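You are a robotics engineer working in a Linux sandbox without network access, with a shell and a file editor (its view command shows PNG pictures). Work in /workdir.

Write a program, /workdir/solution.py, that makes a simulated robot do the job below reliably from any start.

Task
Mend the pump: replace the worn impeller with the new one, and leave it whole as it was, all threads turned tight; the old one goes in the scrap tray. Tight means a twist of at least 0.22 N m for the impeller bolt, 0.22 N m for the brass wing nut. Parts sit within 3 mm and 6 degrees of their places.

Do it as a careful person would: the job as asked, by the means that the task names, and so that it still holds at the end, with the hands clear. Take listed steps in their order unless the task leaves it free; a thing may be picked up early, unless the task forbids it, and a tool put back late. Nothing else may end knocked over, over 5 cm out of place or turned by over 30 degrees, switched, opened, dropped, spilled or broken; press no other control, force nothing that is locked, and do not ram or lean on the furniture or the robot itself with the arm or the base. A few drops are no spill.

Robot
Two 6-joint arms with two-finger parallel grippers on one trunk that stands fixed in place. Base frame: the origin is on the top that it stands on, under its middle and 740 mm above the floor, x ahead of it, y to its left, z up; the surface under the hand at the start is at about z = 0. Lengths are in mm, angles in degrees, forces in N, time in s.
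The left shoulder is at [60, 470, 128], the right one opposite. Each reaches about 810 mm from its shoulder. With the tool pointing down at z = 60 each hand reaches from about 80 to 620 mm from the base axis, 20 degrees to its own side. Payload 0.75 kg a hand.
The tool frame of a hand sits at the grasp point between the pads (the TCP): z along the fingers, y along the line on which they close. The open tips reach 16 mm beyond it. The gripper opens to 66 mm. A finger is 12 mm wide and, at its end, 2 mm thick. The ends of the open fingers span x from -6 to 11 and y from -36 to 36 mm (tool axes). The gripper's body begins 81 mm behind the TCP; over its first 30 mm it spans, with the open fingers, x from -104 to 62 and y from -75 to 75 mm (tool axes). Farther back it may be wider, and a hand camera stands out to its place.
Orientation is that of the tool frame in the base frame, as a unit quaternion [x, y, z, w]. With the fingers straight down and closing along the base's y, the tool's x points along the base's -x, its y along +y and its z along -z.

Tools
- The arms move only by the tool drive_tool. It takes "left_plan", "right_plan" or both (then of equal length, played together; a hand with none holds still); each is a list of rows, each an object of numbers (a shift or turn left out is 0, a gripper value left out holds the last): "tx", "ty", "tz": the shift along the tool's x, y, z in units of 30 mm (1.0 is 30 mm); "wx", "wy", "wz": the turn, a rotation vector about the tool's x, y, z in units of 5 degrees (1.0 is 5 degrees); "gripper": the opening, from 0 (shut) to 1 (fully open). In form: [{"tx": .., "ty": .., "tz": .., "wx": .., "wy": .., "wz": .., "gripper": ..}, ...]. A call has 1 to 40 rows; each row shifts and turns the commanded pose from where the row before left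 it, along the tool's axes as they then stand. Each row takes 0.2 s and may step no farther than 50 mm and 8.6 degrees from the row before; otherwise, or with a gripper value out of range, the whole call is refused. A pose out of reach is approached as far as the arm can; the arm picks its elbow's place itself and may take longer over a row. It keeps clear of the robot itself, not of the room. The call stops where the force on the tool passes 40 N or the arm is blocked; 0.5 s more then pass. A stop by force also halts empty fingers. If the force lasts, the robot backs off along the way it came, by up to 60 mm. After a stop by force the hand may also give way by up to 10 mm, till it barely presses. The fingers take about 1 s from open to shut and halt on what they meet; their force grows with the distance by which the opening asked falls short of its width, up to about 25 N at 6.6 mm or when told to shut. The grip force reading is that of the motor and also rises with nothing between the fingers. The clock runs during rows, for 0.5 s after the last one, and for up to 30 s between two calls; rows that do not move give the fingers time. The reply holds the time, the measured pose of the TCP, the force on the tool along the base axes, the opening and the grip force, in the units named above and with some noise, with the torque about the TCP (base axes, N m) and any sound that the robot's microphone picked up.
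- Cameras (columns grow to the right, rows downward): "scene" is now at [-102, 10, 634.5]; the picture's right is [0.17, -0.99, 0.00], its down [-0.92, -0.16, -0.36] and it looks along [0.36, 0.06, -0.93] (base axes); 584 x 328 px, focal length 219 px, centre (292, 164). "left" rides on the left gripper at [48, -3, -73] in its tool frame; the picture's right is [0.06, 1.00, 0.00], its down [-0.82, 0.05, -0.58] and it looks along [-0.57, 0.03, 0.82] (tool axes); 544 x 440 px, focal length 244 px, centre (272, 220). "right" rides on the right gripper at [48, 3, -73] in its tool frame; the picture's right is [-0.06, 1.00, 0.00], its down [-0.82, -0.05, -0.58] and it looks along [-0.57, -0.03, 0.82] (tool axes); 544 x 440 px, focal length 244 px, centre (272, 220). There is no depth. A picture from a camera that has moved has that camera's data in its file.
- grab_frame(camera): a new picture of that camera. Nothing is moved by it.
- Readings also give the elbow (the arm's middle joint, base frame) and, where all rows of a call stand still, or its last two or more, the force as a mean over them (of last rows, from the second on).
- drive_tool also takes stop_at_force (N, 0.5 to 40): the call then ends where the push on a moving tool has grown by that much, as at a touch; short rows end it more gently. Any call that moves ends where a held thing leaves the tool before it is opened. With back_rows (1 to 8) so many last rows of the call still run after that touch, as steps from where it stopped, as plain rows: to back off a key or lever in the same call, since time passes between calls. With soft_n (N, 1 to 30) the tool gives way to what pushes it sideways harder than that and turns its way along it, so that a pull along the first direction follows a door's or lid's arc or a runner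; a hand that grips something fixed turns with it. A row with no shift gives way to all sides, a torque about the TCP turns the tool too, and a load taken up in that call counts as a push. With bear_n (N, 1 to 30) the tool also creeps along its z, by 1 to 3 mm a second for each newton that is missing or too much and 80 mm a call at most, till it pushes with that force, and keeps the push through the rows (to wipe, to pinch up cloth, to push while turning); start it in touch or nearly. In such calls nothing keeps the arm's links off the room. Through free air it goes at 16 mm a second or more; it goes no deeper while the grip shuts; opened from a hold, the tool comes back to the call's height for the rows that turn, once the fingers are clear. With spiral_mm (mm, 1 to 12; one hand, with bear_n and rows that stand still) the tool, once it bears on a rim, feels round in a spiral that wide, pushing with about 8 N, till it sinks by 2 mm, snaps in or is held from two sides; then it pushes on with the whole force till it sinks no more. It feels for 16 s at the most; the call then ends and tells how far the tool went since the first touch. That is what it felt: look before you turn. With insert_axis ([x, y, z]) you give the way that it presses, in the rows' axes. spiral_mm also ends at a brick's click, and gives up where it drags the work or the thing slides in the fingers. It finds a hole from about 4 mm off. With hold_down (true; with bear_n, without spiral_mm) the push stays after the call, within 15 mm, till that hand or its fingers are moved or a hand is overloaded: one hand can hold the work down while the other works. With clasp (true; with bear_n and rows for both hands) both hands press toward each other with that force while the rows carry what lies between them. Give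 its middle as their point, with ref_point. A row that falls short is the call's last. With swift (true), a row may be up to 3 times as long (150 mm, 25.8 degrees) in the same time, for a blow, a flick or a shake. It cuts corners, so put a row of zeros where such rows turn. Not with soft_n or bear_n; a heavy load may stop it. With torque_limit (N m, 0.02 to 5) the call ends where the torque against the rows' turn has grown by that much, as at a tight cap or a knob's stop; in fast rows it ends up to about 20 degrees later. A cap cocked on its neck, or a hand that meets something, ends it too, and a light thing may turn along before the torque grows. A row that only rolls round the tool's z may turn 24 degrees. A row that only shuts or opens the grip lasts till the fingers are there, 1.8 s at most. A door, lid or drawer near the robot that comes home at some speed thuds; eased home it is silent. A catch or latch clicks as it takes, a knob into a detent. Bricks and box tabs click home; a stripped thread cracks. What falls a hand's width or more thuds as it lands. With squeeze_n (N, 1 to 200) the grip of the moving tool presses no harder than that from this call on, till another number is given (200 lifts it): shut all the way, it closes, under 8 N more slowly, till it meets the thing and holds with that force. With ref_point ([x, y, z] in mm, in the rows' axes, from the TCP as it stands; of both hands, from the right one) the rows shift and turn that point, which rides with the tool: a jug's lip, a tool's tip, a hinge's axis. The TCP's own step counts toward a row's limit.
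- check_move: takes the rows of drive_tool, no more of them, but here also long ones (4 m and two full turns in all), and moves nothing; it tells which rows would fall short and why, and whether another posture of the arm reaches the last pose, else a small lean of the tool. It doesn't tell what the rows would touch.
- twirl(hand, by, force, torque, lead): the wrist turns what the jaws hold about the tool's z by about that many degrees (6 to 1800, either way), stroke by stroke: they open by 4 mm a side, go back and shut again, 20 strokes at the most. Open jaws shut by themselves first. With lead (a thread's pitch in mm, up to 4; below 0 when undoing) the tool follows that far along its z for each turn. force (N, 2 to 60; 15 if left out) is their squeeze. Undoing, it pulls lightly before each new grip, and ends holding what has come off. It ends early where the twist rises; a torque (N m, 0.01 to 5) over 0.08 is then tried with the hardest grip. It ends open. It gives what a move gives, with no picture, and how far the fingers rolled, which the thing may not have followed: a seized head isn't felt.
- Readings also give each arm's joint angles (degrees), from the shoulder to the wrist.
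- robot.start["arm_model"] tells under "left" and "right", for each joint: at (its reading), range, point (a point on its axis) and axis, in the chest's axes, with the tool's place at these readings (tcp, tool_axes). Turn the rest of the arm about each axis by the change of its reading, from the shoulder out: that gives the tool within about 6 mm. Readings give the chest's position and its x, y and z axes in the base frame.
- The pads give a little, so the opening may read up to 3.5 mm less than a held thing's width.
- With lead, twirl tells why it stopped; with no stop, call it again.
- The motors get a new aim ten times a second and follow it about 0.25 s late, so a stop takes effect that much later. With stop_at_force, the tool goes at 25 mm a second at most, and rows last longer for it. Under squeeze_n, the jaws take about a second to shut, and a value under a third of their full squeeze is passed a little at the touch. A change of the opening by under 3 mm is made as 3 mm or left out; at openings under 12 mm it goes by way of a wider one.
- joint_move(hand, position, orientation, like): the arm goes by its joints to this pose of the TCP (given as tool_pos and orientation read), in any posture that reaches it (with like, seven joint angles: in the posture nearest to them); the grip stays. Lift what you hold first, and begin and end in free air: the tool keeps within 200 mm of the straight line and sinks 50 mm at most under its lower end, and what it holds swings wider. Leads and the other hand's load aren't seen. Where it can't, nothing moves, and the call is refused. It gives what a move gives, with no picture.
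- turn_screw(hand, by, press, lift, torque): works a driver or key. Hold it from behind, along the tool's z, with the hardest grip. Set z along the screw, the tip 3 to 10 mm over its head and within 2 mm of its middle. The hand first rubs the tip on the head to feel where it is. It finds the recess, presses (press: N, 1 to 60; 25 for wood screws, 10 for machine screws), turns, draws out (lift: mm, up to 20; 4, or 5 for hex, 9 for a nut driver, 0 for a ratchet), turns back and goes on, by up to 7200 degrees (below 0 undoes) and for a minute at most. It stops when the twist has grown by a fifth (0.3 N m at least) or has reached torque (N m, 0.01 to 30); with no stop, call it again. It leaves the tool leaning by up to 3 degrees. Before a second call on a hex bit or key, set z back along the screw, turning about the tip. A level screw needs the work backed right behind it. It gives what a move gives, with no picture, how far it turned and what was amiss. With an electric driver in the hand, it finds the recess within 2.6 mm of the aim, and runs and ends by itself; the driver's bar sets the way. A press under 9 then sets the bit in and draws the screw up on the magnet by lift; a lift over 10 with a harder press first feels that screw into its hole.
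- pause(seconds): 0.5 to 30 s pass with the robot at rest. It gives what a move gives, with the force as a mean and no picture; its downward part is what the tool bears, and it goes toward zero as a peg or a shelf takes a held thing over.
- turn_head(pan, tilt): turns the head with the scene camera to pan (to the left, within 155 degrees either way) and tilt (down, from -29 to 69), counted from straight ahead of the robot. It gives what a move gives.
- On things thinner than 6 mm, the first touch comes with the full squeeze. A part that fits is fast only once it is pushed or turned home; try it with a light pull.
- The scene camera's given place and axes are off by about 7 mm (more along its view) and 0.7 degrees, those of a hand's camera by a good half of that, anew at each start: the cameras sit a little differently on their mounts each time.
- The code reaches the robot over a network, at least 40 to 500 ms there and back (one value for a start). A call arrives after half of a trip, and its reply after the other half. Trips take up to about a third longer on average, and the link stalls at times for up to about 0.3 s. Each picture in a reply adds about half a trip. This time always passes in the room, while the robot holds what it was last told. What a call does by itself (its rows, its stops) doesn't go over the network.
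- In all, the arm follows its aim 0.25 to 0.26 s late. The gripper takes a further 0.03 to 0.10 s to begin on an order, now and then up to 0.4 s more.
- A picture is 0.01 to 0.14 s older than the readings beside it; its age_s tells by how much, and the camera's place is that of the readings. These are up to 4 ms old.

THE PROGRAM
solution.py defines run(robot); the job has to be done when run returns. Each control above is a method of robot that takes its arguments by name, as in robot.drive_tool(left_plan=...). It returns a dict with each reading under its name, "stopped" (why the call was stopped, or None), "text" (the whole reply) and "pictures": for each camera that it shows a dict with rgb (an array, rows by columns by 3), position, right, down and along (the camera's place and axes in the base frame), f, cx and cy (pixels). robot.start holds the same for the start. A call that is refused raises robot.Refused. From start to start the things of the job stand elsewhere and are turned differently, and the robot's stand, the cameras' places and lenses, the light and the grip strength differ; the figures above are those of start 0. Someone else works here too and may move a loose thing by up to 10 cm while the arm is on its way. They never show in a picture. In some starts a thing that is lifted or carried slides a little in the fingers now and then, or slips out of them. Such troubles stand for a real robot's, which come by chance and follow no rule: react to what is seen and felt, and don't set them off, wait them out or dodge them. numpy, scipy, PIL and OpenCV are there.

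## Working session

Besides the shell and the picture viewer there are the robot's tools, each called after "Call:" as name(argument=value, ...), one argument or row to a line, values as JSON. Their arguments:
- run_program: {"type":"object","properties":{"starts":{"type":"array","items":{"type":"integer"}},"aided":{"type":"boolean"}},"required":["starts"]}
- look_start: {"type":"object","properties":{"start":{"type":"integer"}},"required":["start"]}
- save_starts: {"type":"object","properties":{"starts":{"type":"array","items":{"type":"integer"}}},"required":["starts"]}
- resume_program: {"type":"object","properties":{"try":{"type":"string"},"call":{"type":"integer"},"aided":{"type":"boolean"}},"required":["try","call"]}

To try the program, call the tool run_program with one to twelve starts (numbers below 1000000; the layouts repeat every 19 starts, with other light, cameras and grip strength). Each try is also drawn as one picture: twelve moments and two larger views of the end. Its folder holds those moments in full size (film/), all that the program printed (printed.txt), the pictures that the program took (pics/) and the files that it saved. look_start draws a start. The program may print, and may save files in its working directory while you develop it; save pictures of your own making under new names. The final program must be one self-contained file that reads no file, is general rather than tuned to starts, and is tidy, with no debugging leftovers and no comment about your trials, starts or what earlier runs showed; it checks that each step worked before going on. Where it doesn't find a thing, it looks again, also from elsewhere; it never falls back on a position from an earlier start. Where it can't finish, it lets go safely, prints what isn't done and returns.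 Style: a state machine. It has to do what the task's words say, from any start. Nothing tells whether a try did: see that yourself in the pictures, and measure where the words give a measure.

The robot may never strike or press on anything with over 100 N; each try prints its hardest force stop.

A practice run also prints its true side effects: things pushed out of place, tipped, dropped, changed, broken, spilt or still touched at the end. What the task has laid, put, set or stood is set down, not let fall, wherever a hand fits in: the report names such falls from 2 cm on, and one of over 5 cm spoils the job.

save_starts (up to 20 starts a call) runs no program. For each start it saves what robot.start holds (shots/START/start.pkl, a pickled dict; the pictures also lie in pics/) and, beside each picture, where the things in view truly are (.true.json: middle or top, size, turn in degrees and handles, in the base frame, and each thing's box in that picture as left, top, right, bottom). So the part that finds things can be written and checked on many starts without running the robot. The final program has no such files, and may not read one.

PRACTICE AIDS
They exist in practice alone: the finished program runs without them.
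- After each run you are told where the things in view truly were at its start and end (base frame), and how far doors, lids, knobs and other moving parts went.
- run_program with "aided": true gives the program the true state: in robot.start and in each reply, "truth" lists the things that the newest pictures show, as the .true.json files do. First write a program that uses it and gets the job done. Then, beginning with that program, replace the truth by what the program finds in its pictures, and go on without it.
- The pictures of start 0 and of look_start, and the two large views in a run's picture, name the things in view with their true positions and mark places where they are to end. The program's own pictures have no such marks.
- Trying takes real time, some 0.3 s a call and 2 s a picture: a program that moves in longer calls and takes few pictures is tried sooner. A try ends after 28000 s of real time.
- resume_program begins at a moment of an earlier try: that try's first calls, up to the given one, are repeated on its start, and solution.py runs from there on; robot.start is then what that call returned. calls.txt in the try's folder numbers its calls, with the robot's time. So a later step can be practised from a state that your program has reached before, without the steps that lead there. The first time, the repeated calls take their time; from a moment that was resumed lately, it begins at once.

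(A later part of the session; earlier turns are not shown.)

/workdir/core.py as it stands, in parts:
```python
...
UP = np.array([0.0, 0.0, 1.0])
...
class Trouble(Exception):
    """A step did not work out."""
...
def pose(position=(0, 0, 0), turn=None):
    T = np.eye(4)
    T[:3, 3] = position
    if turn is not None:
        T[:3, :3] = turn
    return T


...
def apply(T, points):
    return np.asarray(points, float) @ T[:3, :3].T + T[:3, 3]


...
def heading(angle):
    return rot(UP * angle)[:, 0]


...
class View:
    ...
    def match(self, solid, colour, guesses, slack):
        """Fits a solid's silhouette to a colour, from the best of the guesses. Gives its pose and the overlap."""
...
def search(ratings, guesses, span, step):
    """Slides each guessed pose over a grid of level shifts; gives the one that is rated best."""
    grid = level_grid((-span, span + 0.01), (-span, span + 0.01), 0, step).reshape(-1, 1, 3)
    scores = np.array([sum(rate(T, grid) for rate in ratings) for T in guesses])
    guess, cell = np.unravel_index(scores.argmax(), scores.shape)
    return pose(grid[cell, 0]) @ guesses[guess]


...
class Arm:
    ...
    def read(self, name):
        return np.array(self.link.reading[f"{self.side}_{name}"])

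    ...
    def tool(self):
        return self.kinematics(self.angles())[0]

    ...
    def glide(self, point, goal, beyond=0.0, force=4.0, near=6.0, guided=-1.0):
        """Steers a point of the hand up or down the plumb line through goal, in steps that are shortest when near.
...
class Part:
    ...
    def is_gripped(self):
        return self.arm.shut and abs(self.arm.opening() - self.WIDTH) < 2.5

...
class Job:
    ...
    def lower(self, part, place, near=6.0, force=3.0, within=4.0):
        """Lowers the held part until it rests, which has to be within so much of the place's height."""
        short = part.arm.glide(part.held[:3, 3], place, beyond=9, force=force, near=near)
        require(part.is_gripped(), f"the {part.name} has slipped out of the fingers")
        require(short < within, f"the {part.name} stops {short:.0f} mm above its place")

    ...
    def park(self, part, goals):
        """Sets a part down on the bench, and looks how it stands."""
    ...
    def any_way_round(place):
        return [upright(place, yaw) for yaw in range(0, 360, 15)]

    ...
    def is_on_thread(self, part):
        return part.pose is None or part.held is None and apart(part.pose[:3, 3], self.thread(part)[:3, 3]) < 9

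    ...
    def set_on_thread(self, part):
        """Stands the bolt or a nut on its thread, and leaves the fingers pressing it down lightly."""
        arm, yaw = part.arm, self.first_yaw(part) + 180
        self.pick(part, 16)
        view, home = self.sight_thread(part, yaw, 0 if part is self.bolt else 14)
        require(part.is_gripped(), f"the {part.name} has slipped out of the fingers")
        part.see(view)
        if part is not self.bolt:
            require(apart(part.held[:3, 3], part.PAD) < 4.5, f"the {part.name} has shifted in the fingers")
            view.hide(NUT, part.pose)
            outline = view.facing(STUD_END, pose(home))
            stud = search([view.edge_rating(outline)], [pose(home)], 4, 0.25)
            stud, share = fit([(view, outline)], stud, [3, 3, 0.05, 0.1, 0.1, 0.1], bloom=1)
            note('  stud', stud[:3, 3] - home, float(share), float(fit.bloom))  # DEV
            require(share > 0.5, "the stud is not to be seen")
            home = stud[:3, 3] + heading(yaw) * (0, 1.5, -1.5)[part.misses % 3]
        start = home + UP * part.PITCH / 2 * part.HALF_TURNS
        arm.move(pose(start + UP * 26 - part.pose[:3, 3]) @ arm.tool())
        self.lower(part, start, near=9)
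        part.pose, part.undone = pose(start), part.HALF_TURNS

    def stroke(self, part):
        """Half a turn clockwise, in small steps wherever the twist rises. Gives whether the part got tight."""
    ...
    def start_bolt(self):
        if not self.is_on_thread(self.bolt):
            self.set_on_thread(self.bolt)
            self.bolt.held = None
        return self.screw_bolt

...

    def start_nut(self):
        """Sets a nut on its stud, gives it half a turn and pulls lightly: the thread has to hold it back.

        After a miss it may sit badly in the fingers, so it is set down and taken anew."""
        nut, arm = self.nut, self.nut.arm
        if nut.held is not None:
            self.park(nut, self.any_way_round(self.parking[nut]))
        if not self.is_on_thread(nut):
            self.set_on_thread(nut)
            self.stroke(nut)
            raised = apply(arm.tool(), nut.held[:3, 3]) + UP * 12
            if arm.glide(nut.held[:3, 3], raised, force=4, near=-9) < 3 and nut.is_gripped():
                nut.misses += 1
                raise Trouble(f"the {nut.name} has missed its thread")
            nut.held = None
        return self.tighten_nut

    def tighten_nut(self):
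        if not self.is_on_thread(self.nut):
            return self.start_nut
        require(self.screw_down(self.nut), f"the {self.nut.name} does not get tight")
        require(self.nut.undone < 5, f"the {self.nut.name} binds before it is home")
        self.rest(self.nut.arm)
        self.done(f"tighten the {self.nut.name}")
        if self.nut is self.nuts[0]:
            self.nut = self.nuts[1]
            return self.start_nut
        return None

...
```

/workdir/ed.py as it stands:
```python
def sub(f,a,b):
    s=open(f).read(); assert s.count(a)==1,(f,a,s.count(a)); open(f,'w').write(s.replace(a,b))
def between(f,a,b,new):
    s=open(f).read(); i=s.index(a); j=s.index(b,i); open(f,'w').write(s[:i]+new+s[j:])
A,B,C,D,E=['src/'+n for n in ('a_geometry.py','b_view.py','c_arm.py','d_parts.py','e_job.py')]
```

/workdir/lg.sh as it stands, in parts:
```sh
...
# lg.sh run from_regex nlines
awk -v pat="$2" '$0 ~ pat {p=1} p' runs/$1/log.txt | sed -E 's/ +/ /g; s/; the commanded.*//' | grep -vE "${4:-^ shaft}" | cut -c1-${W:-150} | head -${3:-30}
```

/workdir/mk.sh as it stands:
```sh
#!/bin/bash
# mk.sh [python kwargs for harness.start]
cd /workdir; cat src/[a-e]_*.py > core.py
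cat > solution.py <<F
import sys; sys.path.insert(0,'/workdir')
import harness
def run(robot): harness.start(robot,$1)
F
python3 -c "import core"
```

View /workdir/v/a.png

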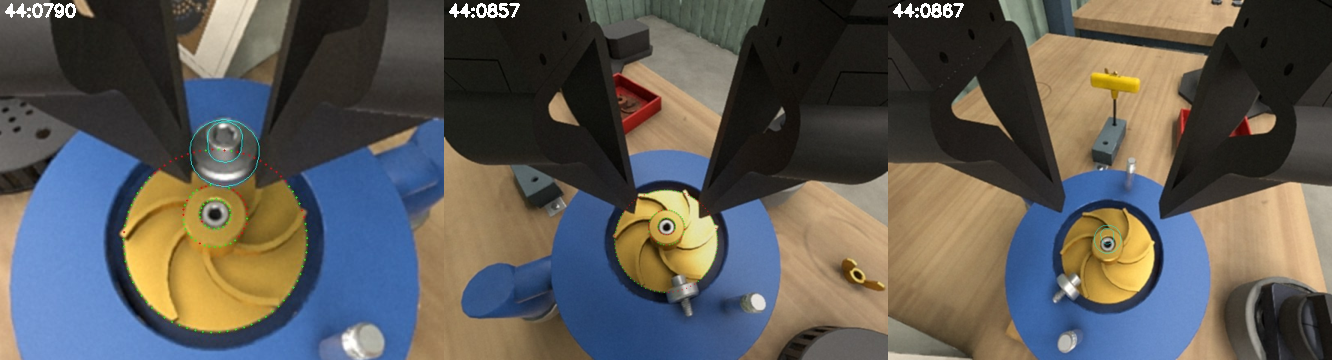

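```bash
cd /workdir && cat > t2.py <<'E'
import glob,re,numpy as np,ast
rows=[]
for f in sorted(glob.glob('runs/0[5-7]*_start*/log.txt')):
    if f<'runs/054': continue
    L=open(f).read().split('\n'); st=''
    for i,l in enumerate(L):
        if l.startswith('=='): st=l.split()[1]
        if st=='start_nut' and l.strip().startswith('stud') and 'glide' in L[i+1] or st=='start_bolt' and 'see impeller bolt' in l and 'glide' in L[i+1]:
            m=re.match(r'\s*glide (\d+) (\S+) (\S+) (.*)',L[i+1]); e=np.array(ast.literal_eval(m[4]))
            bad=any('missed' in x for x in L[i+2:i+5]) 
            rows.append((st,float(m[3])-float(m[2]),*e[:,-1],bad,f[5:-8]))
for st in ('start_nut','start_bolt'):
    R=sorted([r for r in rows if r[0]==st],key=lambda r:r[1]); print(st,len(R),np.percentile([r[1] for r in R],[0,10,25,50,90]))
    for r in R:
        if r[5] or r[1]<3.9: print('  ',np.round(r[1:5],1),r[5:])
    print('  radial',np.percentile([r[2] for r in R],[0,10,50,90,100]))
E
python3 t2.py
```

```text
start_nut 156 [ 3.05   3.2    3.7    5.025 10.775]
   [ 3.   0.4  0.5 -0.1] (False, '072_start238')
   [ 3.1  0.7  0.3 -0.6] (False, '067_start220')
   [ 3.1  0.3  0.4 -0.7] (False, '055_start21')
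   [ 3.1 -0.2 -0.  -0.4] (False, '055_start27')
   [ 3.1 -0.4  1.  -0.7] (False, '062_start57')
   [ 3.1  0.2 -0.3  0.7] (False, '062_start74')
   [3.1 0.3 0.3 0.6] (False, '066_start218')
   [3.1 0.  0.1 9.4] (False, '067_start232')
   [ 3.1  0.2  0.2 -1.3] (False, '072_start242')
   [ 3.1  0.2  0.8 -0.8] (False, '054_start20')
   [3.1 0.3 0.1 0.2] (False, '063_start94')
   [ 3.1  0.2 -0.1  0.3] (False, '067_start226')
   [ 3.2  0.1  0.1 -0.6] (False, '063_start108')
   [ 3.2 -0.1  0.7 -0.5] (False, '063_start84')
   [ 3.2  0.4  0.1 -0.1] (False, '063_start89')
   [ 3.2  0.3  0.  -0. ] (False, '066_start203')
   [ 3.2 -0.1 -0.1  0.2] (False, '072_start236')
   [ 3.2 -0.1  1.3 -1.1] (False, '062_start58')
   [3.2 0.3 0.1 0.1] (False, '072_start234')
   [ 3.3  0.8  0.  -0.7] (False, '062_start68')
   [3.3 6.4 0.6 1.3] (True, '062_start70')
   [3.3 0.2 0.3 0.1] (False, '067_start229')
   [ 3.4  0.5  0.5 -0.2] (False, '055_start30')
   [3.4 0.  0.1 0.1] (False, '067_start222')
   [ 3.4  0.2  0.3 -0.6] (False, '054_start23')
   [ 3.4  1.1 -0.1 -1. ] (False, '072_start239')
   [ 3.5 -0.2 -0.1 -0.2] (False, '066_start217')
   [ 3.5  0.4  0.2 -1.1] (False, '072_start233')
   [ 3.5  0.4  0.  -0.3] (False, '067_start223')
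   [3.6 0.4 0.1 1.8] (False, '062_start66')
   [3.6 4.7 0.1 2.7] (True, '062_start70')
   [ 3.6  0.4 -0.1  2.4] (False, '055_start35')
   [ 3.6 -0.1 -0.3 -0.2] (False, '058_start50')
   [ 3.6  2.4 -0.2  4.1] (False, '062_start70')
   [ 3.6  0.4  0.1 -0.4] (False, '063_start86')
   [3.6 0.2 0.5 1.6] (False, '067_start226')
   [ 3.6 -0.  -0.1 -1.2] (False, '055_start25')
   [ 3.7  0.6 -0.5  0.4] (False, '058_start46')
   [3.7 0.2 0.4 0.2] (False, '058_start40')
   [ 3.7  0.4 -0.1 -0.1] (False, '058_start41')
   [3.7 0.  0.6 0.1] (False, '072_start237')
   [ 3.7  0.3  0.4 -0.3] (False, '058_start44')
   [ 3.8  0.4  1.1 -0.7] (False, '066_start215')
   [ 3.8 -0.2  0.5 -0.3] (False, '063_start82')
   [3.8 0.3 0.1 0.1] (False, '067_start228')
   [ 3.8 -0.6  0.7 -1.5] (False, '067_start230')
   [ 3.8  1.  -0.3 -0.2] (True, '067_start232')
   [ 3.8 -0.4  0.3 -0.7] (False, '055_start24')
   [ 3.8  0.4 -0.1 -0. ] (False, '063_start83')
   [ 3.9  3.9 -0.2  3.2] (True, '062_start70')
   [4.9 3.  0.2 0.6] (True, '062_start70')
   [5.  4.8 0.8 2.4] (True, '062_start70')
   [ 5.6  5.9 -0.   3.1] (True, '062_start70')
  radial [-0.8 -0.5  0.1  0.5  6.4]
start_bolt 82 [ 3.4     5.3     6.3375  8.4    10.89  ]
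   [ 3.4  1.  -0.1 -1.6] (True, '072_start244')
  radial [-1.   -0.6   0.1   0.59  1.  ]
```

```bash
cd /workdir && cat > t2.py <<'E'
import glob,re,numpy as np,ast
for f in sorted(glob.glob('runs/0[67][27]_start2*/log.txt')):
    m=re.search(r'== screw_bolt call (\d+)',open(f).read())
    if not m: continue
    n=int(m[1]); T={int(l.split()[0]):l for l in open(f.replace('log','trace'))}
    out=[]
    for k in range(n,n+4):
        if k in T:
            w=T[k].split(); out.append(f"{w[2]}r ask {w[6]} z {w[10]} F {w[14]} M {w[18]}")
    print(f[9:-8],' | '.join(out))
E
python3 t2.py
```

```text
start220 1r ask -1.0 z 135.9 F 10.0 M 0.03 | 9r ask 0.0 z 135.4 F 5.5 M 0.06 | 1r ask 7.4 z 135.4 F -8.9 M -0.03 | 2r ask 0.0 z 135.4 F -1.0 M -0.01
start222 1r ask -1.0 z 138.5 F 13.9 M 0.07 | 10r ask 0.0 z 137.5 F 11.9 M 0.07 | 1r ask 12.6 z 137.4 F 0.7 M 0.06 | 2r ask 0.0 z 137.5 F 1.7 M 0.01
start223 1r ask -1.0 z 137.7 F 17.1 M 0.03 | 10r ask 0.0 z 137.1 F 10.7 M 0.02 | 1r ask 10.7 z 137.1 F 1.6 M -0.03 | 2r ask 0.0 z 136.9 F 2.7 M -0.02
start224 1r ask -1.0 z 134.8 F 15.9 M 0.02 | 9r ask 0.0 z 134.3 F 4.9 M 0.08 | 1r ask 9.9 z 134.2 F -0.6 M 0.03 | 2r ask 0.0 z 134.2 F 0.4 M -0.01
start225 1r ask -1.0 z 136.9 F 9.3 M -0.07 | 9r ask 0.0 z 136.6 F 7.6 M 0.05 | 1r ask 2.1 z 136.5 F -1.3 M -0.03 | 2r ask 0.0 z 136.7 F -1.9 M -0.03
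start226 1r ask -1.0 z 133.9 F 15.3 M -0.01 | 10r ask 0.0 z 132.9 F 4.0 M 0.07 | 1r ask 11.1 z 132.9 F -6.6 M -0.07 | 2r ask 0.0 z 133.2 F 1.8 M 0.10
start227 1r ask -1.0 z 138.0 F 12.3 M -0.03 | 10r ask 0.0 z 137.0 F 3.3 M 0.04 | 1r ask 5.4 z 136.9 F 8.9 M 0.02 | 2r ask 0.0 z 136.4 F 4.4 M 0.01
start228 1r ask -1.0 z 135.8 F 14.8 M 0.05 | 10r ask 0.0 z 135.1 F 9.3 M 0.08 | 1r ask 9.1 z 135.1 F 2.9 M 0.02 | 2r ask 0.0 z 135.2 F 0.4 M 0.05
start229 1r ask -1.0 z 140.0 F 14.3 M 0.01 | 10r ask 0.0 z 139.6 F 15.6 M 0.02 | 1r ask 13.7 z 139.7 F -4.4 M 0.02 | 2r ask 0.0 z 139.9 F -1.8 M -0.03
start230 1r ask -1.0 z 136.8 F 13.3 M 0.03 | 10r ask 0.0 z 135.9 F 6.6 M 0.02 | 1r ask 6.6 z 135.9 F 0.3 M 0.00 | 2r ask 0.0 z 135.9 F -1.3 M -0.01
start231 1r ask -1.0 z 134.2 F 8.7 M -0.02 | 10r ask 0.0 z 134.0 F 4.1 M 0.05 | 1r ask 5.0 z 134.0 F 3.7 M 0.01 | 2r ask 0.0 z 133.9 F 2.2 M 0.05
start232 1r ask -1.0 z 135.3 F 16.4 M 0.03 | 10r ask 0.0 z 134.6 F 8.7 M 0.04 | 1r ask 11.5 z 134.6 F 1.5 M 0.02 | 2r ask 0.0 z 134.6 F -1.9 M -0.04
start233 1r ask -1.0 z 145.9 F 9.6 M 0.00 | 9r ask 0.0 z 145.0 F 0.9 M 0.06 | 1r ask 5.6 z 145.0 F -2.6 M 0.00 | 2r ask 0.0 z 145.0 F -1.9 M 0.02
start234 1r ask -1.0 z 141.1 F 14.9 M 0.04 | 9r ask 0.0 z 140.7 F 8.3 M 0.04 | 1r ask 10.4 z 140.7 F 0.0 M -0.01 | 2r ask 0.0 z 140.6 F 0.0 M -0.01
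start235 1r ask -1.0 z 137.2 F 12.2 M 0.04 | 9r ask 0.0 z 136.4 F 10.6 M 0.01 | 1r ask 11.2 z 136.5 F -4.9 M 0.01 | 2r ask 0.0 z 136.6 F -3.7 M 0.01
start236 1r ask -1.0 z 144.8 F 11.7 M -0.04 | 9r ask 0.0 z 144.1 F 13.1 M 0.03 | 1r ask 12.9 z 144.2 F -2.1 M 0.07 | 2r ask 0.0 z 144.5 F 0.2 M 0.02
start237 1r ask -1.0 z 134.2 F 13.8 M -0.02 | 10r ask 0.0 z 133.6 F 6.2 M 0.06 | 1r ask 10.6 z 133.5 F 7.7 M -0.03 | 2r ask 0.0 z 133.7 F -2.2 M -0.01
start238 1r ask -1.0 z 138.3 F 10.8 M -0.03 | 9r ask 0.0 z 137.6 F 5.4 M 0.05 | 1r ask 4.0 z 137.6 F 2.5 M -0.01 | 2r ask 0.0 z 137.5 F 2.0 M 0.00
start239 1r ask -1.0 z 136.2 F 15.3 M -0.02 | 10r ask 0.0 z 135.7 F 8.6 M 0.03 | 1r ask 10.9 z 135.7 F -2.0 M -0.01 | 2r ask 0.0 z 135.8 F -0.2 M 0.03
start240 1r ask -1.0 z 135.6 F 11.7 M -0.02 | 9r ask 0.0 z 135.0 F 7.1 M 0.02 | 1r ask 3.5 z 135.0 F -1.7 M 0.05 | 2r ask 0.0 z 135.1 F -1.9 M -0.01
start241 1r ask -1.0 z 139.5 F 17.2 M 0.09 | 9r ask 0.0 z 138.8 F 9.2 M 0.09 | 1r ask 10.5 z 138.8 F -7.6 M 0.00 | 2r ask 0.0 z 138.9 F -3.3 M -0.03
start242 1r ask -1.0 z 137.1 F 14.4 M -0.01 | 10r ask 0.0 z 136.6 F 9.7 M 0.05 | 1r ask 15.6 z 136.7 F -2.0 M 0.03 | 2r ask 0.0 z 136.8 F -0.8 M 0.03
start243 1r ask -1.0 z 136.2 F 15.0 M 0.03 | 10r ask 0.0 z 135.3 F 6.5 M 0.04 | 1r ask 13.1 z 135.3 F 1.5 M 0.07 | 2r ask 0.0 z 135.1 F 3.5 M -0.03
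start244 1r ask -1.0 z 140.8 F 7.2 M -0.01 | 9r ask 0.0 z 141.0 F 2.4 M 0.02 | 1r ask 4.8 z 142.6 F -6.0 M 0.07 | 2r ask 0.0 z 143.7 F -4.7 M -0.02
```

```bash
cd /workdir && export OMP_NUM_THREADS=1 && cat > e22.py <<'X'
from ed import *
sub(E,'''            home = stud[:3, 3] + heading(yaw) * (0, 1.5, -1.5)[part.misses % 3]
        start = home + UP * part.PITCH / 2 * part.HALF_TURNS
''','''            home = stud[:3, 3]
        start = home + UP * part.PITCH / 2 * part.HALF_TURNS + heading(yaw) * (0, 0, 1.2, -1.2)[part.misses % 4]
''')
sub(E,'''        self.lower(part, start, near=9)
        part.pose, part.undone = pose(start), part.HALF_TURNS
''','''        self.lower(part, start, near=9, force=5)
        part.pose, part.undone = pose(start), part.HALF_TURNS

    def catch_thread(self, part):
        """Sets a part on its thread, gives it half a turn and pulls lightly: the thread has to hold it back."""
        self.set_on_thread(part)
        self.stroke(part)
        arm, point = part.arm, part.held[:3, 3]
        if arm.glide(point, apply(arm.tool(), point) + UP * 12, force=4, near=-9) < 3 and part.is_gripped():
            part.misses += 1
            raise Trouble(f"the {part.name} has missed its thread")
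        part.held = None
''')
sub(E,'''            self.set_on_thread(self.bolt)
            self.bolt.held = None
''','''            self.catch_thread(self.bolt)
''')
between(E,'''    def start_nut(self):''','''    def tighten_nut''','''    def start_nut(self):
        """A nut that is still held after a miss may sit badly in the fingers, so it is set down and taken anew."""
        if self.nut.held is not None:
            self.park(self.nut, self.any_way_round(self.parking[self.nut]))
        if not self.is_on_thread(self.nut):
            self.catch_thread(self.nut)
        return self.tighten_nut

''')
X
python3 e22.py; ./mk.sh ""; for x in "234 thud|left.the.tool 16" "235 sticks 1"; do set -- $x; grep -B4 -A$3 -m1 -E "$2" runs/072_start$1/log.txt | sed -E 's/ +/ /g; s/; the commanded.*//' | cut -c1-160; echo; done
```

```text
 see right wing nut [ 347.59 -404.8 0.14] 170 0.0 d [-0.38 -0.08 0.71] 1.34
 glide 13 5.3 5.3 [[0.4, 0.0, 0.0, -0.1, 0.1], [0.3, 0.3, 0.5, 0.4, 0.2], [3.3, 2.0, 1.3, 0.9, -0.1]]
 see right wing nut [ 346.52 -407.29 0.54] 169 0.0 d [-1.07 -2.5 0.4 ] 1.34
 glide 10 8.6 9.2 [[-1.3, -1.5, -0.6, -0.2, 0.2], [0.7, 0.6, -0.7, -0.7, -0.8], [-11.4, -8.5, -5.6, -2.4, 0.5]]
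 SOUND heard: thud
 STOP stopped in row 12 (right hand): the held thing left the tool
TROUBLE Trouble('stopped in row 12 (right hand): the held thing left the tool
== start_nut call 1226 t 1724.8
 spot right wing nut [ 355.08 -414.01 12. ] 0.2
 best -0.03 11
 spot right wing nut [ 346.2 -414.87 12. ] 0.35
 spot right wing nut [ 348.55 -414.75 5. ] 0.39
 lying 0.88 1.25
 see right wing nut [ 353.59 -418.84 0. ] -37 0.0 d [ 5.04 -4.1 0. ] 1.25
 best -1.9 -58
 best -2.32 -37
 see right wing nut [ 353.54 -418.5 0. ] -37 0.0 d [-0.05 0.34 0. ] 1.26
 see right wing nut [ 353.31 -418.34 0. ] -37 0.0 d [-0.23 0.16 0. ] 1.27
 glide 12 5.5 9.8 [[0.0, -0.2, -0.6, -0.2, -0.2], [0.1, 0.1, -0.2, -0.0, -0.1], [4.7, 3.7, 2.6, 1.3, 0.5]]
 see right wing nut [ 352.37 -418.88 0.01] -37 0.0 d [-0.94 -0.54 0. ] 1.3
 glide 10 8.4 8.5 [[-2.3, -0.7, 0.2, -0.2, 0.1], [-0.3, -0.0, -0.1, -0.2, -0.3], [-12.0, -9.2, -6.6, -3.5, -0.4]]

 see hex key [ 246.24 -192.74 6.86] -2 0.2 d [ 1.54 -0.12 -0.67] 1.3
 see hex key [ 246.01 -192.76 6.1 ] -2 0.2 d [-0.23 -0.02 -0.75] 1.31
 glide 13 5.8 5.6 [[0.5, 0.3, 0.5, -0.8, -0.8], [-0.2, -0.1, 0.1, -0.1, 0.0], [4.4, 4.1, 2.8, 1.1, 0.1]]
 glide 6 23.8 23.8 [[-0.2, -0.6, -1.0, -1.8, -2.7], [0.2, 0.3, 0.5, 0.7, 0.9], [-45.0, -44.8, -44.5, -44.5, -44.0]]
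TROUBLE Trouble('the key sticks in its block')
== take_key call 907 t 1105.8
```

```bash
cd /workdir && for x in "236 TROUBLE 8 9" "242 TROUBLE 12 0"; do set -- $x; grep -B$3 -A$4 -m1 -E "$2" runs/072_start$1/log.txt | sed -E 's/ +/ /g; s/; the commanded.*//' | cut -c1-160; echo; done; grep -A12 -m1 "sticks" runs/072_start235/log.txt | sed -E 's/ +/ /g' | cut -c1-150 | sed -n 3,6p; python3 st.py 072 | tail -14 | cut -c1-200
```

```text
 glide 24 6.05 17.1 [[-0.2, -0.3, 0.7, 0.9, 1.0], [0.3, 0.7, 0.5, 0.5, 0.5], [2.8, 2.4, 1.9, 1.2, 1.1]]
 see worn impeller [ 83.8 -263.47 3.07] 112 0.2 d [-0.37 2.21 -2.05] 1.91
 see scrap tray [ 84.46 -267.27 3.79] 3 0.0 d [-0.13 -0.52 -0.2 ] 1.38
 spot new impeller [142.64 -38.87 6. ] 0.97
== seat_new_impeller call 657 t 895.2
 best -37.14 69
 see new impeller [135.71 -32.65 4.76] -26 0.3 d [-6.93 6.21 4.76] 0.41
 spot new impeller [103.02 -57.28 6. ] 0.49
TROUBLE Trouble('the new impeller is not where it was expected')
== seat_new_impeller call 660 t 901.8
 spot new impeller [ 90.89 -59.11 6. ] 0.97
 best -19.47 69
 see new impeller [ 91.66 -64.85 0.82] -18 0.2 d [ 0.78 -5.74 0.82] 1.89
 best -11.51 111
 see new impeller [ 91.88 -63.7 -0.04] -18 0.5 d [ 0.21 1.15 -0.86] 1.84
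 see new impeller [ 92.37 -65.01 1.79] -18 0.4 d [ 0.49 -1.31 1.84] 1.77
 glide 9 6.25 10.5 [[-0.0, -0.2, -0.3, -0.3, -0.1], [0.5, 0.2, -0.0, -0.0, -0.1], [8.7, 7.1, 4.8, 4.8, 4.8]]
 see new impeller [ 91.2 -64.15 1.16] -20 0.3 d [-1.17 0.86 -0.64] 1.78

 see impeller bolt [194.2 50.98 131. ] 0 0.0 d [ 0.75 -0.5 0. ] 1.41
 see impeller bolt [195.57 52.79 131.01] 0 0.0 d [2.13 1.31 0.01] 1.42
 shaft 0.82 1.0
 sight [ 0.75 3.4 13.97] d [ 0.08 1.62 -2.25 0. -0.05 -0. ]
 glide 7 7.0 12.0 [[3.1, 1.9, 1.2, 1.3, 1.5], [0.1, 0.4, 0.1, 0.1, 0.1], [8.4, 4.4, 2.0, 2.0, 1.9]]
 glide 6 9.2 10.3 [[1.4, -0.2, -2.9, -2.3, -0.1], [-0.0, -0.2, -0.7, -0.9, -0.7], [-10.6, -10.6, -9.7, -3.8, 5.7]]
 glide 16 7.1 13.2 [[0.6, 1.0, 0.9, 1.1, 1.1], [-0.5, -0.4, -0.5, -0.4, -0.3], [1.8, 1.8, 1.8, 1.8, 1.8]]
 glide 5 9.55 9.3 [[1.1, 0.8, -2.6, -3.6, -1.7], [-0.3, -0.4, -0.9, -0.6, -0.6], [-10.7, -10.7, -10.7, -5.6, 2.9]]
 glide 15 6.6 13.4 [[-0.5, -0.5, -0.2, 0.4, 1.0], [0.9, 0.8, 0.3, 0.4, 0.4], [2.3, 2.0, 2.1, 2.0, 1.8]]
 glide 6 9.8 9.8 [[1.1, 0.3, -3.6, -2.4, 0.0], [0.4, -0.1, -0.4, -0.4, -0.7], [-10.7, -10.7, -10.2, -4.0, 4.3]]
 glide 14 6.9 13.2 [[0.7, -0.4, 0.2, 0.3, 0.6], [0.2, 0.1, -0.2, -0.2, -0.3], [6.2, 2.5, 2.0, 2.0, 2.0]]
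 glide 9 None 16.3 [[1.1, 1.2, 0.7, 0.7, 0.7], [-0.4, -0.4, -0.3, -0.3, -0.2], [4.3, 4.3, 4.3, 4.3, 4.3]]
TROUBLE Trouble('the key has missed the socket')

 glide 9 9.2 9.5 [[-1.2, -1.9, -2.3, -2.2, -2.6], [-0.4, 0.0, -0.1, -0.0, -0.4], [-8.1, -5.8, -3.3, -0.8, 2.2]]
== turn_bolt call 918 t 1118.0
 best -4.5 -2
 shaft 0.97 0.75
233 n=31 str1.48 nut1.26 key1.19 bol1.20 wor1.09 tra1.33 new1.21 best-25 load23 K[18 0.20 0.13] I1 K[18 0.07 -0.05] K[10 0.47 0.63] N[0.08 0.68] N[0.07 0.66]
234 n=30 str1.39 nut1.15 key1.20 bol1.20 wor1.60 tra1.40 new1.64 best-25 load23 K[18 0.25 0.19] I1 K[11 0.53 0.64] N[0.07 0.62] N[0.07 0.78]
235 n=30 str1.60 nut1.27 key1.20 bol1.26 wor1.60 tra1.38 new1.42 best-25 load24 K[18 0.20 0.16] I1 K[11 0.45 0.69] N[0.08 0.68] N[0.05 0.71]
236 n=30 str1.67 nut1.29 key1.21 bol1.20 wor1.09 tra1.38 new1.57 best-37 load24 K[15 0.19 0.13] I-2 I1 K[9 0.50 0.58] N[0.08 0.60] N[0.06 0.75]
237 n=29 str1.56 nut1.27 key1.20 bol1.19 wor1.27 tra1.37 new1.37 best-25 load23 K[18 0.19 0.18] I1 K[11 0.49 0.69] N[0.06 0.64] N[0.07 0.59]
238 n=29 str1.64 nut1.24 key1.20 bol1.22 wor1.65 tra1.42 new1.69 best-25 load24 K[18 0.21 0.16] I1 K[11 0.51 0.63] N[0.08 0.75] N[0.06 0.68]
239 n=29 str1.60 nut1.26 key1.20 bol1.25 wor1.51 tra1.41 new1.10 best-25 load24 K[18 0.27 0.20] I3 K[12 0.53 0.74] N[0.06 0.64] N[0.06 0.63]
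240 n=31 str1.69 nut1.20 key1.20 bol1.29 wor1.20 tra1.39 new1.68 best-25 load22 K[18 0.20 0.13] I1 K[18 0.10 0.15] K[12 0.51 0.71] N[0.06 0.69] N[0.06 0.80]
241 n=31 str1.77 nut1.25 key1.19 bol1.20 wor1.04 tra1.39 new1.73 best-25 load24 K[16 0.24 0.20] K[12 0.13 0.19] I1 K[13 0.47 0.70] N[0.07 0.60] N[0.07 0.70]
242 n=34 str1.83 nut1.28 key1.20 bol1.21 wor1.55 tra1.40 new1.76 best-25 load22 K[18 0.19 0.13] I1 K[18 0.10 0.11] K[18 0.29 0.48] K[5 0.49 0.64] N[0.07 0.69] N[0.07 0.67]
243 n=31 str1.66 nut1.26 key1.20 bol1.22 wor1.44 tra1.36 new1.35 best-25 load23 K[18 0.23 0.15] I3 K[18 0.12 0.17] K[11 0.54 0.69] N[0.06 0.69] N[0.02 0.95]
244 n=29 str1.75 nut1.28 key1.19 bol1.13 wor1.52 tra1.33 new1.79 best-25 load21 K[18 0.24 0.16] I1
```

```bash
cd /workdir && cat > t2.py <<'E'
import glob,re,numpy as np
rows=[]
for f in sorted(glob.glob('runs/0[67]*_start2*/log.txt')):
    L=open(f).read().split('\n'); st=''
    for i,l in enumerate(L):
        if l.startswith('=='): st=l.split()[1]; k=0; c=l.split()[3]
        m=re.match(r'\s*see (.*?) \[(.*?)\] (-?\d+) ([\d.]+) d \[(.*?)\] ([\d.]+)',l)
        if m:
            k+=1
            if 'impeller' in m[1] and 'bolt' not in m[1] and 0.8<float(m[6])<1.3: print(f[5:-8],st,c,k,m[1],' '.join(m[2].split()),m[4],'d',' '.join(m[5].split()),m[6])
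E
python3 t2.py
```

```text
066_start208 lift_worn_impeller 671 3 worn impeller 198.09 44.9 100.47 1.3 d 0.45 -0.79 -0.97 1.02
066_start214 lift_worn_impeller 610 3 worn impeller 197.53 50.41 100.62 0.9 d -0.21 -0.6 1.03 1.18
066_start219 lift_worn_impeller 649 3 worn impeller 192.57 44.99 100.62 1.0 d -1.06 -0.64 1.3 1.1
067_start224 lift_worn_impeller 604 3 worn impeller 192.66 1.14 100.08 0.2 d 0.16 -0.15 0.08 1.24
067_start226 lift_worn_impeller 622 3 worn impeller 187.77 48.66 101.84 0.1 d 0.69 -0.25 1.78 0.91
067_start227 lift_worn_impeller 615 3 worn impeller 200.87 45.29 100.76 0.9 d 1.13 -0.8 1.01 0.94
067_start227 seat_new_impeller 691 6 new impeller 200.73 44.04 139.99 1.1 d 0.23 0.26 0.08 1.29
072_start233 lift_worn_impeller 655 3 worn impeller 197.58 50.36 98.79 0.5 d -0.05 0.35 -1.05 1.09
072_start233 seat_new_impeller 729 4 new impeller 197. 49.22 139.58 1.3 d -0.21 0.76 0.19 1.21
072_start236 lift_worn_impeller 592 3 worn impeller 136.5 98.07 102.05 1.1 d 0.18 -0.11 1.14 1.09
072_start237 lift_worn_impeller 589 3 worn impeller 192.34 49.6 99.88 0.5 d -0.1 0.61 0.17 1.27
072_start239 seat_new_impeller 672 5 new impeller 196.43 46.89 134.23 6.3 d 0.1 -1.53 0.11 1.1
072_start239 seat_new_impeller 672 6 new impeller 196.12 46.43 121.02 1.4 d -0.06 0.2 0.15 1.15
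072_start240 lift_worn_impeller 585 3 worn impeller 187.84 48.42 101.4 1.4 d -0.03 -0.3 1.38 1.2
072_start241 lift_worn_impeller 678 3 worn impeller 194.93 94.74 101.41 1.9 d 0.08 -0.1 0.56 1.04
```

Call:
run_program(
  starts=[244,245,246,247,248,249,250,251,252,253,254,255],
)

```text
start 244: the program ran to its end; ended at 1766 s after 1437 calls; force stops 0; side effects: none; picture: runs/073_start244/film.png
truly, at the start (base frame, mm): new impeller middle [19.0, -138.0, 10.0], turned -83.0 degrees; pump strainer middle [190.0, 0.0, 134.0], turned -90.0 degrees; brass wing nut middle [190.0, 62.0, 154.0], turned -90.0 degrees; brass wing nut middle [190.0, -62.0, 154.0], turned -90.0 degrees; worn impeller middle [190.0, 0.0, 108.0], turned -90.0 degrees; scrap tray top [80.0, -278.0, 4.0], turned 98.0 degrees; yellow hex key middle [259.0, -236.0, 62.0], turned 0.0 degrees; leaflet middle [387.0, 335.0, 133.0], turned -89.0 degrees; scrap tray middle [80.0, -278.0, 15.0], turned -82.0 degrees
truly, at the end (base frame, mm): new impeller middle [190.0, 0.0, 108.0], turned -90.0 degrees; pump strainer middle [190.0, -1.0, 134.0], turned -90.0 degrees; brass wing nut middle [190.0, 62.0, 154.0], turned -157.0 degrees; brass wing nut middle [190.0, -62.0, 154.0], turned 107.0 degrees; worn impeller middle [74.0, -272.0, 14.0], turned -151.0 degrees; scrap tray top [80.0, -277.0, 4.0], turned 98.0 degrees; leaflet middle [387.0, 335.0, 133.0], turned -89.0 degrees; yellow hex key middle [261.0, -232.0, 62.0], turned 3.0 degrees; scrap tray middle [80.0, -277.0, 15.0], turned -82.0 degrees
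The pump is mended.

start 245: the program ran to its end; ended at 1114 s after 800 calls; force stops 0; side effects: pump worn is still touched; picture: runs/073_start245/film.png
truly, at the start (base frame, mm): new impeller middle [113.0, -120.0, 10.0], turned 138.0 degrees; pump strainer middle [190.0, 50.0, 134.0], turned -90.0 degrees; brass wing nut middle [190.0, 112.0, 154.0], turned -90.0 degrees; brass wing nut middle [190.0, -12.0, 154.0], turned -90.0 degrees; worn impeller middle [190.0, 50.0, 108.0], turned -90.0 degrees; scrap tray top [171.0, -314.0, 4.0], turned 58.0 degrees; yellow hex key middle [259.0, -186.0, 62.0], turned 0.0 degrees; scrap tray middle [171.0, -314.0, 15.0], turned -122.0 degrees; leaflet middle [483.0, 306.0, 133.0], turned -86.0 degrees
truly, at the end (base frame, mm): new impeller middle [113.0, -120.0, 10.0], turned 138.0 degrees; pump strainer middle [190.0, 276.0, 26.0], turned -90.0 degrees; impeller bolt middle [13.0, 139.0, 11.0], turned 126.0 degrees; brass wing nut middle [37.0, 230.0, 12.0], turned 61.0 degrees; brass wing nut middle [35.0, -229.0, 12.0], turned 77.0 degrees; worn impeller middle [359.0, -389.0, 22.0], turned -167.0 degrees; scrap tray top [171.0, -314.0, 4.0], turned 58.0 degrees; scrap tray middle [171.0, -314.0, 15.0], turned -122.0 degrees; yellow hex key middle [258.0, -188.0, 62.0], turned 0.0 degrees; leaflet middle [483.0, 306.0, 133.0], turned -86.0 degrees
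scrap_worn_impeller: the worn impeller is not where it was expected
scrap_worn_impeller: the worn impeller is not where it was expected
scrap_worn_impeller: the worn impeller is not where it was expected
scrap_worn_impeller: the worn impeller is not where it was expected
scrap_worn_impeller: the worn impeller is not where it was expected
scrap_worn_impeller: the worn impeller is not where it was expected
scrap_worn_impeller: the worn impeller is not where it was expected
Not done: scrap the worn impeller, seat the new impeller, tighten the impeller bolt, seat the strainer, tighten the left wing nut, tighten the right wing nut

start 246: the program ran to its end; ended at 1970 s after 1443 calls; force stops 0; side effects: none; picture: runs/073_start246/film.png
truly, at the start (base frame, mm): new impeller middle [45.0, -115.0, 10.0], turned 78.0 degrees; pump strainer middle [190.0, 50.0, 134.0], turned -90.0 degrees; brass wing nut middle [190.0, 112.0, 154.0], turned -90.0 degrees; brass wing nut middle [190.0, -12.0, 154.0], turned -90.0 degrees; worn impeller middle [190.0, 50.0, 108.0], turned -90.0 degrees; scrap tray top [71.0, -260.0, 4.0], turned 83.0 degrees; yellow hex key middle [259.0, -186.0, 62.0], turned 0.0 degrees; leaflet middle [426.0, 265.0, 133.0], turned -92.0 degrees; scrap tray middle [71.0, -260.0, 15.0], turned -97.0 degrees
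truly, at the end (base frame, mm): new impeller middle [190.0, 50.0, 108.0], turned 91.0 degrees; pump strainer middle [191.0, 50.0, 134.0], turned -90.0 degrees; brass wing nut middle [190.0, 112.0, 154.0], turned -135.0 degrees; brass wing nut middle [190.0, -12.0, 154.0], turned 112.0 degrees; worn impeller middle [66.0, -258.0, 14.0], turned -138.0 degrees; scrap tray top [71.0, -260.0, 4.0], turned 83.0 degrees; yellow hex key middle [260.0, -188.0, 62.0], turned 4.0 degrees; leaflet middle [426.0, 265.0, 133.0], turned -92.0 degrees; scrap tray middle [71.0, -260.0, 15.0], turned -97.0 degrees
seat_strainer: the strainer is not where it was expected
The pump is mended.

start 247: the program ran to its end; ended at 2015 s after 1430 calls; force stops 1, the hardest at 40 N; side effects: none; picture: runs/073_start247/film.png
truly, at the start (base frame, mm): new impeller middle [126.0, -70.0, 10.0], turned 87.0 degrees; pump strainer middle [140.0, 100.0, 134.0], turned -90.0 degrees; brass wing nut middle [140.0, 162.0, 154.0], turned -90.0 degrees; brass wing nut middle [140.0, 38.0, 154.0], turned -90.0 degrees; worn impeller middle [140.0, 100.0, 108.0], turned -90.0 degrees; scrap tray top [17.0, -212.0, 4.0], turned 100.0 degrees; leaflet middle [456.0, 378.0, 133.0], turned -90.0 degrees; yellow hex key middle [209.0, -136.0, 62.0], turned 0.0 degrees
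truly, at the end (base frame, mm): new impeller middle [140.0, 100.0, 108.0], turned 150.0 degrees; pump strainer middle [141.0, 100.0, 134.0], turned -90.0 degrees; brass wing nut middle [140.0, 162.0, 154.0], turned -149.0 degrees; brass wing nut middle [140.0, 38.0, 154.0], turned 123.0 degrees; worn impeller middle [20.0, -208.0, 14.0], turned -90.0 degrees; scrap tray top [18.0, -212.0, 4.0], turned 100.0 degrees; leaflet middle [456.0, 378.0, 133.0], turned -90.0 degrees; yellow hex key middle [212.0, -135.0, 62.0], turned 0.0 degrees; scrap tray middle [18.0, -212.0, 15.0], turned -80.0 degrees
start_nut: stopped in row 1 (right hand): the force on the tool passed its limit at 40 N (the readings are from after the stop); the commanded pose is now the measured one
The pump is mended.

start 248: the program ran to its end; ended at 1764 s after 1378 calls; force stops 0; side effects: none; picture: runs/073_start248/film.png
truly, at the start (base frame, mm): new impeller middle [122.0, -53.0, 10.0], turned -160.0 degrees; pump strainer middle [140.0, 100.0, 134.0], turned -90.0 degrees; brass wing nut middle [140.0, 162.0, 154.0], turned -90.0 degrees; brass wing nut middle [140.0, 38.0, 154.0], turned -90.0 degrees; worn impeller middle [140.0, 100.0, 108.0], turned -90.0 degrees; scrap tray top [31.0, -227.0, 4.0], turned 98.0 degrees; leaflet middle [440.0, 361.0, 133.0], turned -86.0 degrees; yellow hex key middle [209.0, -136.0, 62.0], turned 0.0 degrees
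truly, at the end (base frame, mm): new impeller middle [140.0, 100.0, 108.0], turned -149.0 degrees; pump strainer middle [140.0, 100.0, 134.0], turned -89.0 degrees; brass wing nut middle [140.0, 162.0, 154.0], turned -167.0 degrees; brass wing nut middle [140.0, 38.0, 154.0], turned 118.0 degrees; worn impeller middle [31.0, -221.0, 14.0], turned -91.0 degrees; scrap tray top [31.0, -226.0, 4.0], turned 98.0 degrees; leaflet middle [440.0, 361.0, 133.0], turned -86.0 degrees; yellow hex key middle [210.0, -138.0, 62.0], turned 0.0 degrees; scrap tray middle [31.0, -226.0, 15.0], turned -82.0 degrees
The pump is mended.

start 249: the program ran to its end; ended at 1701 s after 1361 calls; force stops 0; side effects: none; picture: runs/073_start249/film.png
truly, at the start (base frame, mm): new impeller middle [185.0, -94.0, 10.0], turned 157.0 degrees; pump strainer middle [190.0, 50.0, 134.0], turned -90.0 degrees; brass wing nut middle [190.0, 112.0, 154.0], turned -90.0 degrees; brass wing nut middle [190.0, -12.0, 154.0], turned -90.0 degrees; worn impeller middle [190.0, 50.0, 108.0], turned -90.0 degrees; scrap tray top [123.0, -233.0, 4.0], turned 93.0 degrees; yellow hex key middle [259.0, -186.0, 62.0], turned 0.0 degrees; scrap tray middle [123.0, -233.0, 15.0], turned -87.0 degrees; leaflet middle [480.0, 330.0, 133.0], turned -99.0 degrees
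truly, at the end (base frame, mm): new impeller middle [190.0, 50.0, 108.0], turned -150.0 degrees; pump strainer middle [191.0, 50.0, 134.0], turned -90.0 degrees; brass wing nut middle [190.0, 112.0, 154.0], turned -147.0 degrees; brass wing nut middle [190.0, -12.0, 154.0], turned 114.0 degrees; worn impeller middle [123.0, -226.0, 14.0], turned -107.0 degrees; scrap tray top [123.0, -232.0, 4.0], turned 93.0 degrees; yellow hex key middle [262.0, -186.0, 62.0], turned 1.0 degrees; leaflet middle [480.0, 330.0, 133.0], turned -99.0 degrees; scrap tray middle [123.0, -232.0, 15.0], turned -87.0 degrees
return_key: the key has come down beside its hole
The pump is mended.

start 250: the program ran to its end; ended at 1957 s after 1332 calls; force stops 0; side effects: none; picture: runs/073_start250/film.png
truly, at the start (base frame, mm): new impeller middle [77.0, -139.0, 10.0], turned -162.0 degrees; pump strainer middle [190.0, 50.0, 134.0], turned -90.0 degrees; brass wing nut middle [190.0, 112.0, 154.0], turned -90.0 degrees; brass wing nut middle [190.0, -12.0, 154.0], turned -90.0 degrees; worn impeller middle [190.0, 50.0, 108.0], turned -90.0 degrees; scrap tray top [119.0, -295.0, 4.0], turned 72.0 degrees; yellow hex key middle [259.0, -186.0, 62.0], turned 0.0 degrees; leaflet middle [477.0, 157.0, 133.0], turned -101.0 degrees; scrap tray middle [119.0, -295.0, 15.0], turned -108.0 degrees
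truly, at the end (base frame, mm): new impeller middle [190.0, 50.0, 108.0], turned -151.0 degrees; pump strainer middle [191.0, 50.0, 134.0], turned -90.0 degrees; brass wing nut middle [190.0, 112.0, 154.0], turned -145.0 degrees; brass wing nut middle [190.0, -12.0, 154.0], turned 111.0 degrees; worn impeller middle [119.0, -289.0, 14.0], turned 154.0 degrees; scrap tray top [119.0, -295.0, 4.0], turned 72.0 degrees; yellow hex key middle [262.0, -186.0, 62.0], turned 2.0 degrees; scrap tray middle [119.0, -295.0, 15.0], turned -108.0 degrees
The pump is mended.

start 251: the program ran to its end; ended at 1859 s after 1338 calls; force stops 0; side effects: none; picture: runs/073_start251/film.png
truly, at the start (base frame, mm): new impeller middle [-2.0, -249.0, 10.0], turned 113.0 degrees; pump strainer middle [190.0, 50.0, 134.0], turned -90.0 degrees; brass wing nut middle [190.0, 112.0, 154.0], turned -90.0 degrees; brass wing nut middle [190.0, -12.0, 154.0], turned -90.0 degrees; worn impeller middle [190.0, 50.0, 108.0], turned -90.0 degrees; scrap tray top [176.0, -297.0, 4.0], turned 122.0 degrees; yellow hex key middle [259.0, -186.0, 62.0], turned 0.0 degrees; scrap tray middle [176.0, -297.0, 15.0], turned -58.0 degrees; leaflet middle [445.0, 312.0, 133.0], turned -105.0 degrees
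truly, at the end (base frame, mm): new impeller middle [190.0, 50.0, 108.0], turned 90.0 degrees; pump strainer middle [191.0, 50.0, 134.0], turned -90.0 degrees; brass wing nut middle [190.0, 112.0, 154.0], turned -140.0 degrees; brass wing nut middle [190.0, -12.0, 154.0], turned 112.0 degrees; worn impeller middle [181.0, -294.0, 14.0], turned -107.0 degrees; scrap tray top [176.0, -297.0, 4.0], turned 122.0 degrees; yellow hex key middle [262.0, -185.0, 62.0], turned 0.0 degrees; leaflet middle [445.0, 312.0, 133.0], turned -105.0 degrees; scrap tray middle [176.0, -297.0, 15.0], turned -58.0 degrees
The pump is mended.

start 252: the program ran to its end; ended at 2324 s after 1312 calls; force stops 0; side effects: none; picture: runs/073_start252/film.png
truly, at the start (base frame, mm): new impeller middle [134.0, -127.0, 10.0], turned -117.0 degrees; pump strainer middle [190.0, 50.0, 134.0], turned -90.0 degrees; brass wing nut middle [190.0, 112.0, 154.0], turned -90.0 degrees; brass wing nut middle [190.0, -12.0, 154.0], turned -90.0 degrees; worn impeller middle [190.0, 50.0, 108.0], turned -90.0 degrees; scrap tray top [79.0, -277.0, 4.0], turned 99.0 degrees; yellow hex key middle [259.0, -186.0, 62.0], turned 0.0 degrees; leaflet middle [459.0, 280.0, 133.0], turned -81.0 degrees; scrap tray middle [79.0, -277.0, 15.0], turned -81.0 degrees
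truly, at the end (base frame, mm): new impeller middle [190.0, 50.0, 108.0], turned -31.0 degrees; pump strainer middle [191.0, 50.0, 134.0], turned -90.0 degrees; brass wing nut middle [190.0, 112.0, 154.0], turned -148.0 degrees; brass wing nut middle [190.0, -12.0, 154.0], turned 114.0 degrees; worn impeller middle [79.0, -273.0, 14.0], turned -59.0 degrees; scrap tray top [79.0, -277.0, 4.0], turned 99.0 degrees; yellow hex key middle [261.0, -187.0, 62.0], turned -1.0 degrees; leaflet middle [459.0, 280.0, 133.0], turned -81.0 degrees; scrap tray middle [79.0, -277.0, 15.0], turned -81.0 degrees
The pump is mended.

start 253: the program ran to its end; ended at 1728 s after 1313 calls; force stops 0; side effects: none; picture: runs/073_start253/film.png
truly, at the start (base frame, mm): new impeller middle [95.0, -118.0, 10.0], turned -115.0 degrees; pump strainer middle [190.0, 50.0, 134.0], turned -90.0 degrees; brass wing nut middle [190.0, 112.0, 154.0], turned -90.0 degrees; brass wing nut middle [190.0, -12.0, 154.0], turned -90.0 degrees; worn impeller middle [190.0, 50.0, 108.0], turned -90.0 degrees; scrap tray top [146.0, -283.0, 4.0], turned 86.0 degrees; yellow hex key middle [259.0, -186.0, 62.0], turned 0.0 degrees; leaflet middle [478.0, 278.0, 133.0], turned -101.0 degrees; scrap tray middle [146.0, -283.0, 15.0], turned -94.0 degrees
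truly, at the end (base frame, mm): new impeller middle [190.0, 50.0, 108.0], turned -92.0 degrees; pump strainer middle [189.0, 49.0, 134.0], turned -90.0 degrees; brass wing nut middle [190.0, 112.0, 154.0], turned -153.0 degrees; brass wing nut middle [190.0, -12.0, 154.0], turned 112.0 degrees; worn impeller middle [145.0, -280.0, 14.0], turned -167.0 degrees; scrap tray top [147.0, -281.0, 4.0], turned 86.0 degrees; yellow hex key middle [261.0, -188.0, 62.0], turned 2.0 degrees; scrap tray middle [147.0, -281.0, 15.0], turned -94.0 degrees; leaflet middle [478.0, 278.0, 133.0], turned -101.0 degrees
The pump is mended.

start 254: the program ran to its end; ended at 1772 s after 1416 calls; force stops 0; side effects: none; picture: runs/073_start254/film.png
truly, at the start (base frame, mm): new impeller middle [143.0, -105.0, 10.0], turned -17.0 degrees; pump strainer middle [190.0, 50.0, 134.0], turned -90.0 degrees; brass wing nut middle [190.0, 112.0, 154.0], turned -90.0 degrees; brass wing nut middle [190.0, -12.0, 154.0], turned -90.0 degrees; worn impeller middle [190.0, 50.0, 108.0], turned -90.0 degrees; scrap tray top [52.0, -256.0, 4.0], turned 84.0 degrees; yellow hex key middle [259.0, -186.0, 62.0], turned 0.0 degrees; leaflet middle [478.0, 335.0, 133.0], turned -94.0 degrees; scrap tray middle [52.0, -256.0, 15.0], turned -96.0 degrees
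truly, at the end (base frame, mm): new impeller middle [190.0, 50.0, 108.0], turned 31.0 degrees; pump strainer middle [190.0, 50.0, 134.0], turned -90.0 degrees; brass wing nut middle [190.0, 112.0, 154.0], turned -150.0 degrees; brass wing nut middle [190.0, -12.0, 154.0], turned 114.0 degrees; worn impeller middle [58.0, -257.0, 14.0], turned -58.0 degrees; scrap tray top [52.0, -256.0, 4.0], turned 84.0 degrees; yellow hex key middle [259.0, -183.0, 62.0], turned -2.0 degrees; leaflet middle [478.0, 335.0, 133.0], turned -94.0 degrees; scrap tray middle [52.0, -256.0, 15.0], turned -96.0 degrees
The pump is mended.

start 255: the program ran to its end; ended at 2314 s after 1307 calls; force stops 0; side effects: none; picture: runs/073_start255/film.png
truly, at the start (base frame, mm): new impeller middle [145.0, -41.0, 10.0], turned -141.0 degrees; pump strainer middle [140.0, 100.0, 134.0], turned -90.0 degrees; brass wing nut middle [140.0, 162.0, 154.0], turned -90.0 degrees; brass wing nut middle [140.0, 38.0, 154.0], turned -90.0 degrees; worn impeller middle [140.0, 100.0, 108.0], turned -90.0 degrees; scrap tray top [84.0, -267.0, 4.0], turned 91.0 degrees; leaflet middle [382.0, 430.0, 133.0], turned -100.0 degrees; yellow hex key middle [209.0, -136.0, 62.0], turned 0.0 degrees; scrap tray middle [84.0, -267.0, 15.0], turned -89.0 degrees
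truly, at the end (base frame, mm): new impeller middle [140.0, 100.0, 108.0], turned -91.0 degrees; pump strainer middle [140.0, 100.0, 134.0], turned -91.0 degrees; brass wing nut middle [140.0, 162.0, 154.0], turned -149.0 degrees; brass wing nut middle [140.0, 38.0, 154.0], turned 100.0 degrees; worn impeller middle [83.0, -264.0, 14.0], turned -63.0 degrees; scrap tray top [84.0, -267.0, 4.0], turned 91.0 degrees; leaflet middle [382.0, 430.0, 133.0], turned -100.0 degrees; yellow hex key middle [210.0, -138.0, 62.0], turned 0.0 degrees; scrap tray middle [84.0, -267.0, 15.0], turned -89.0 degrees
The pump is mended.
```

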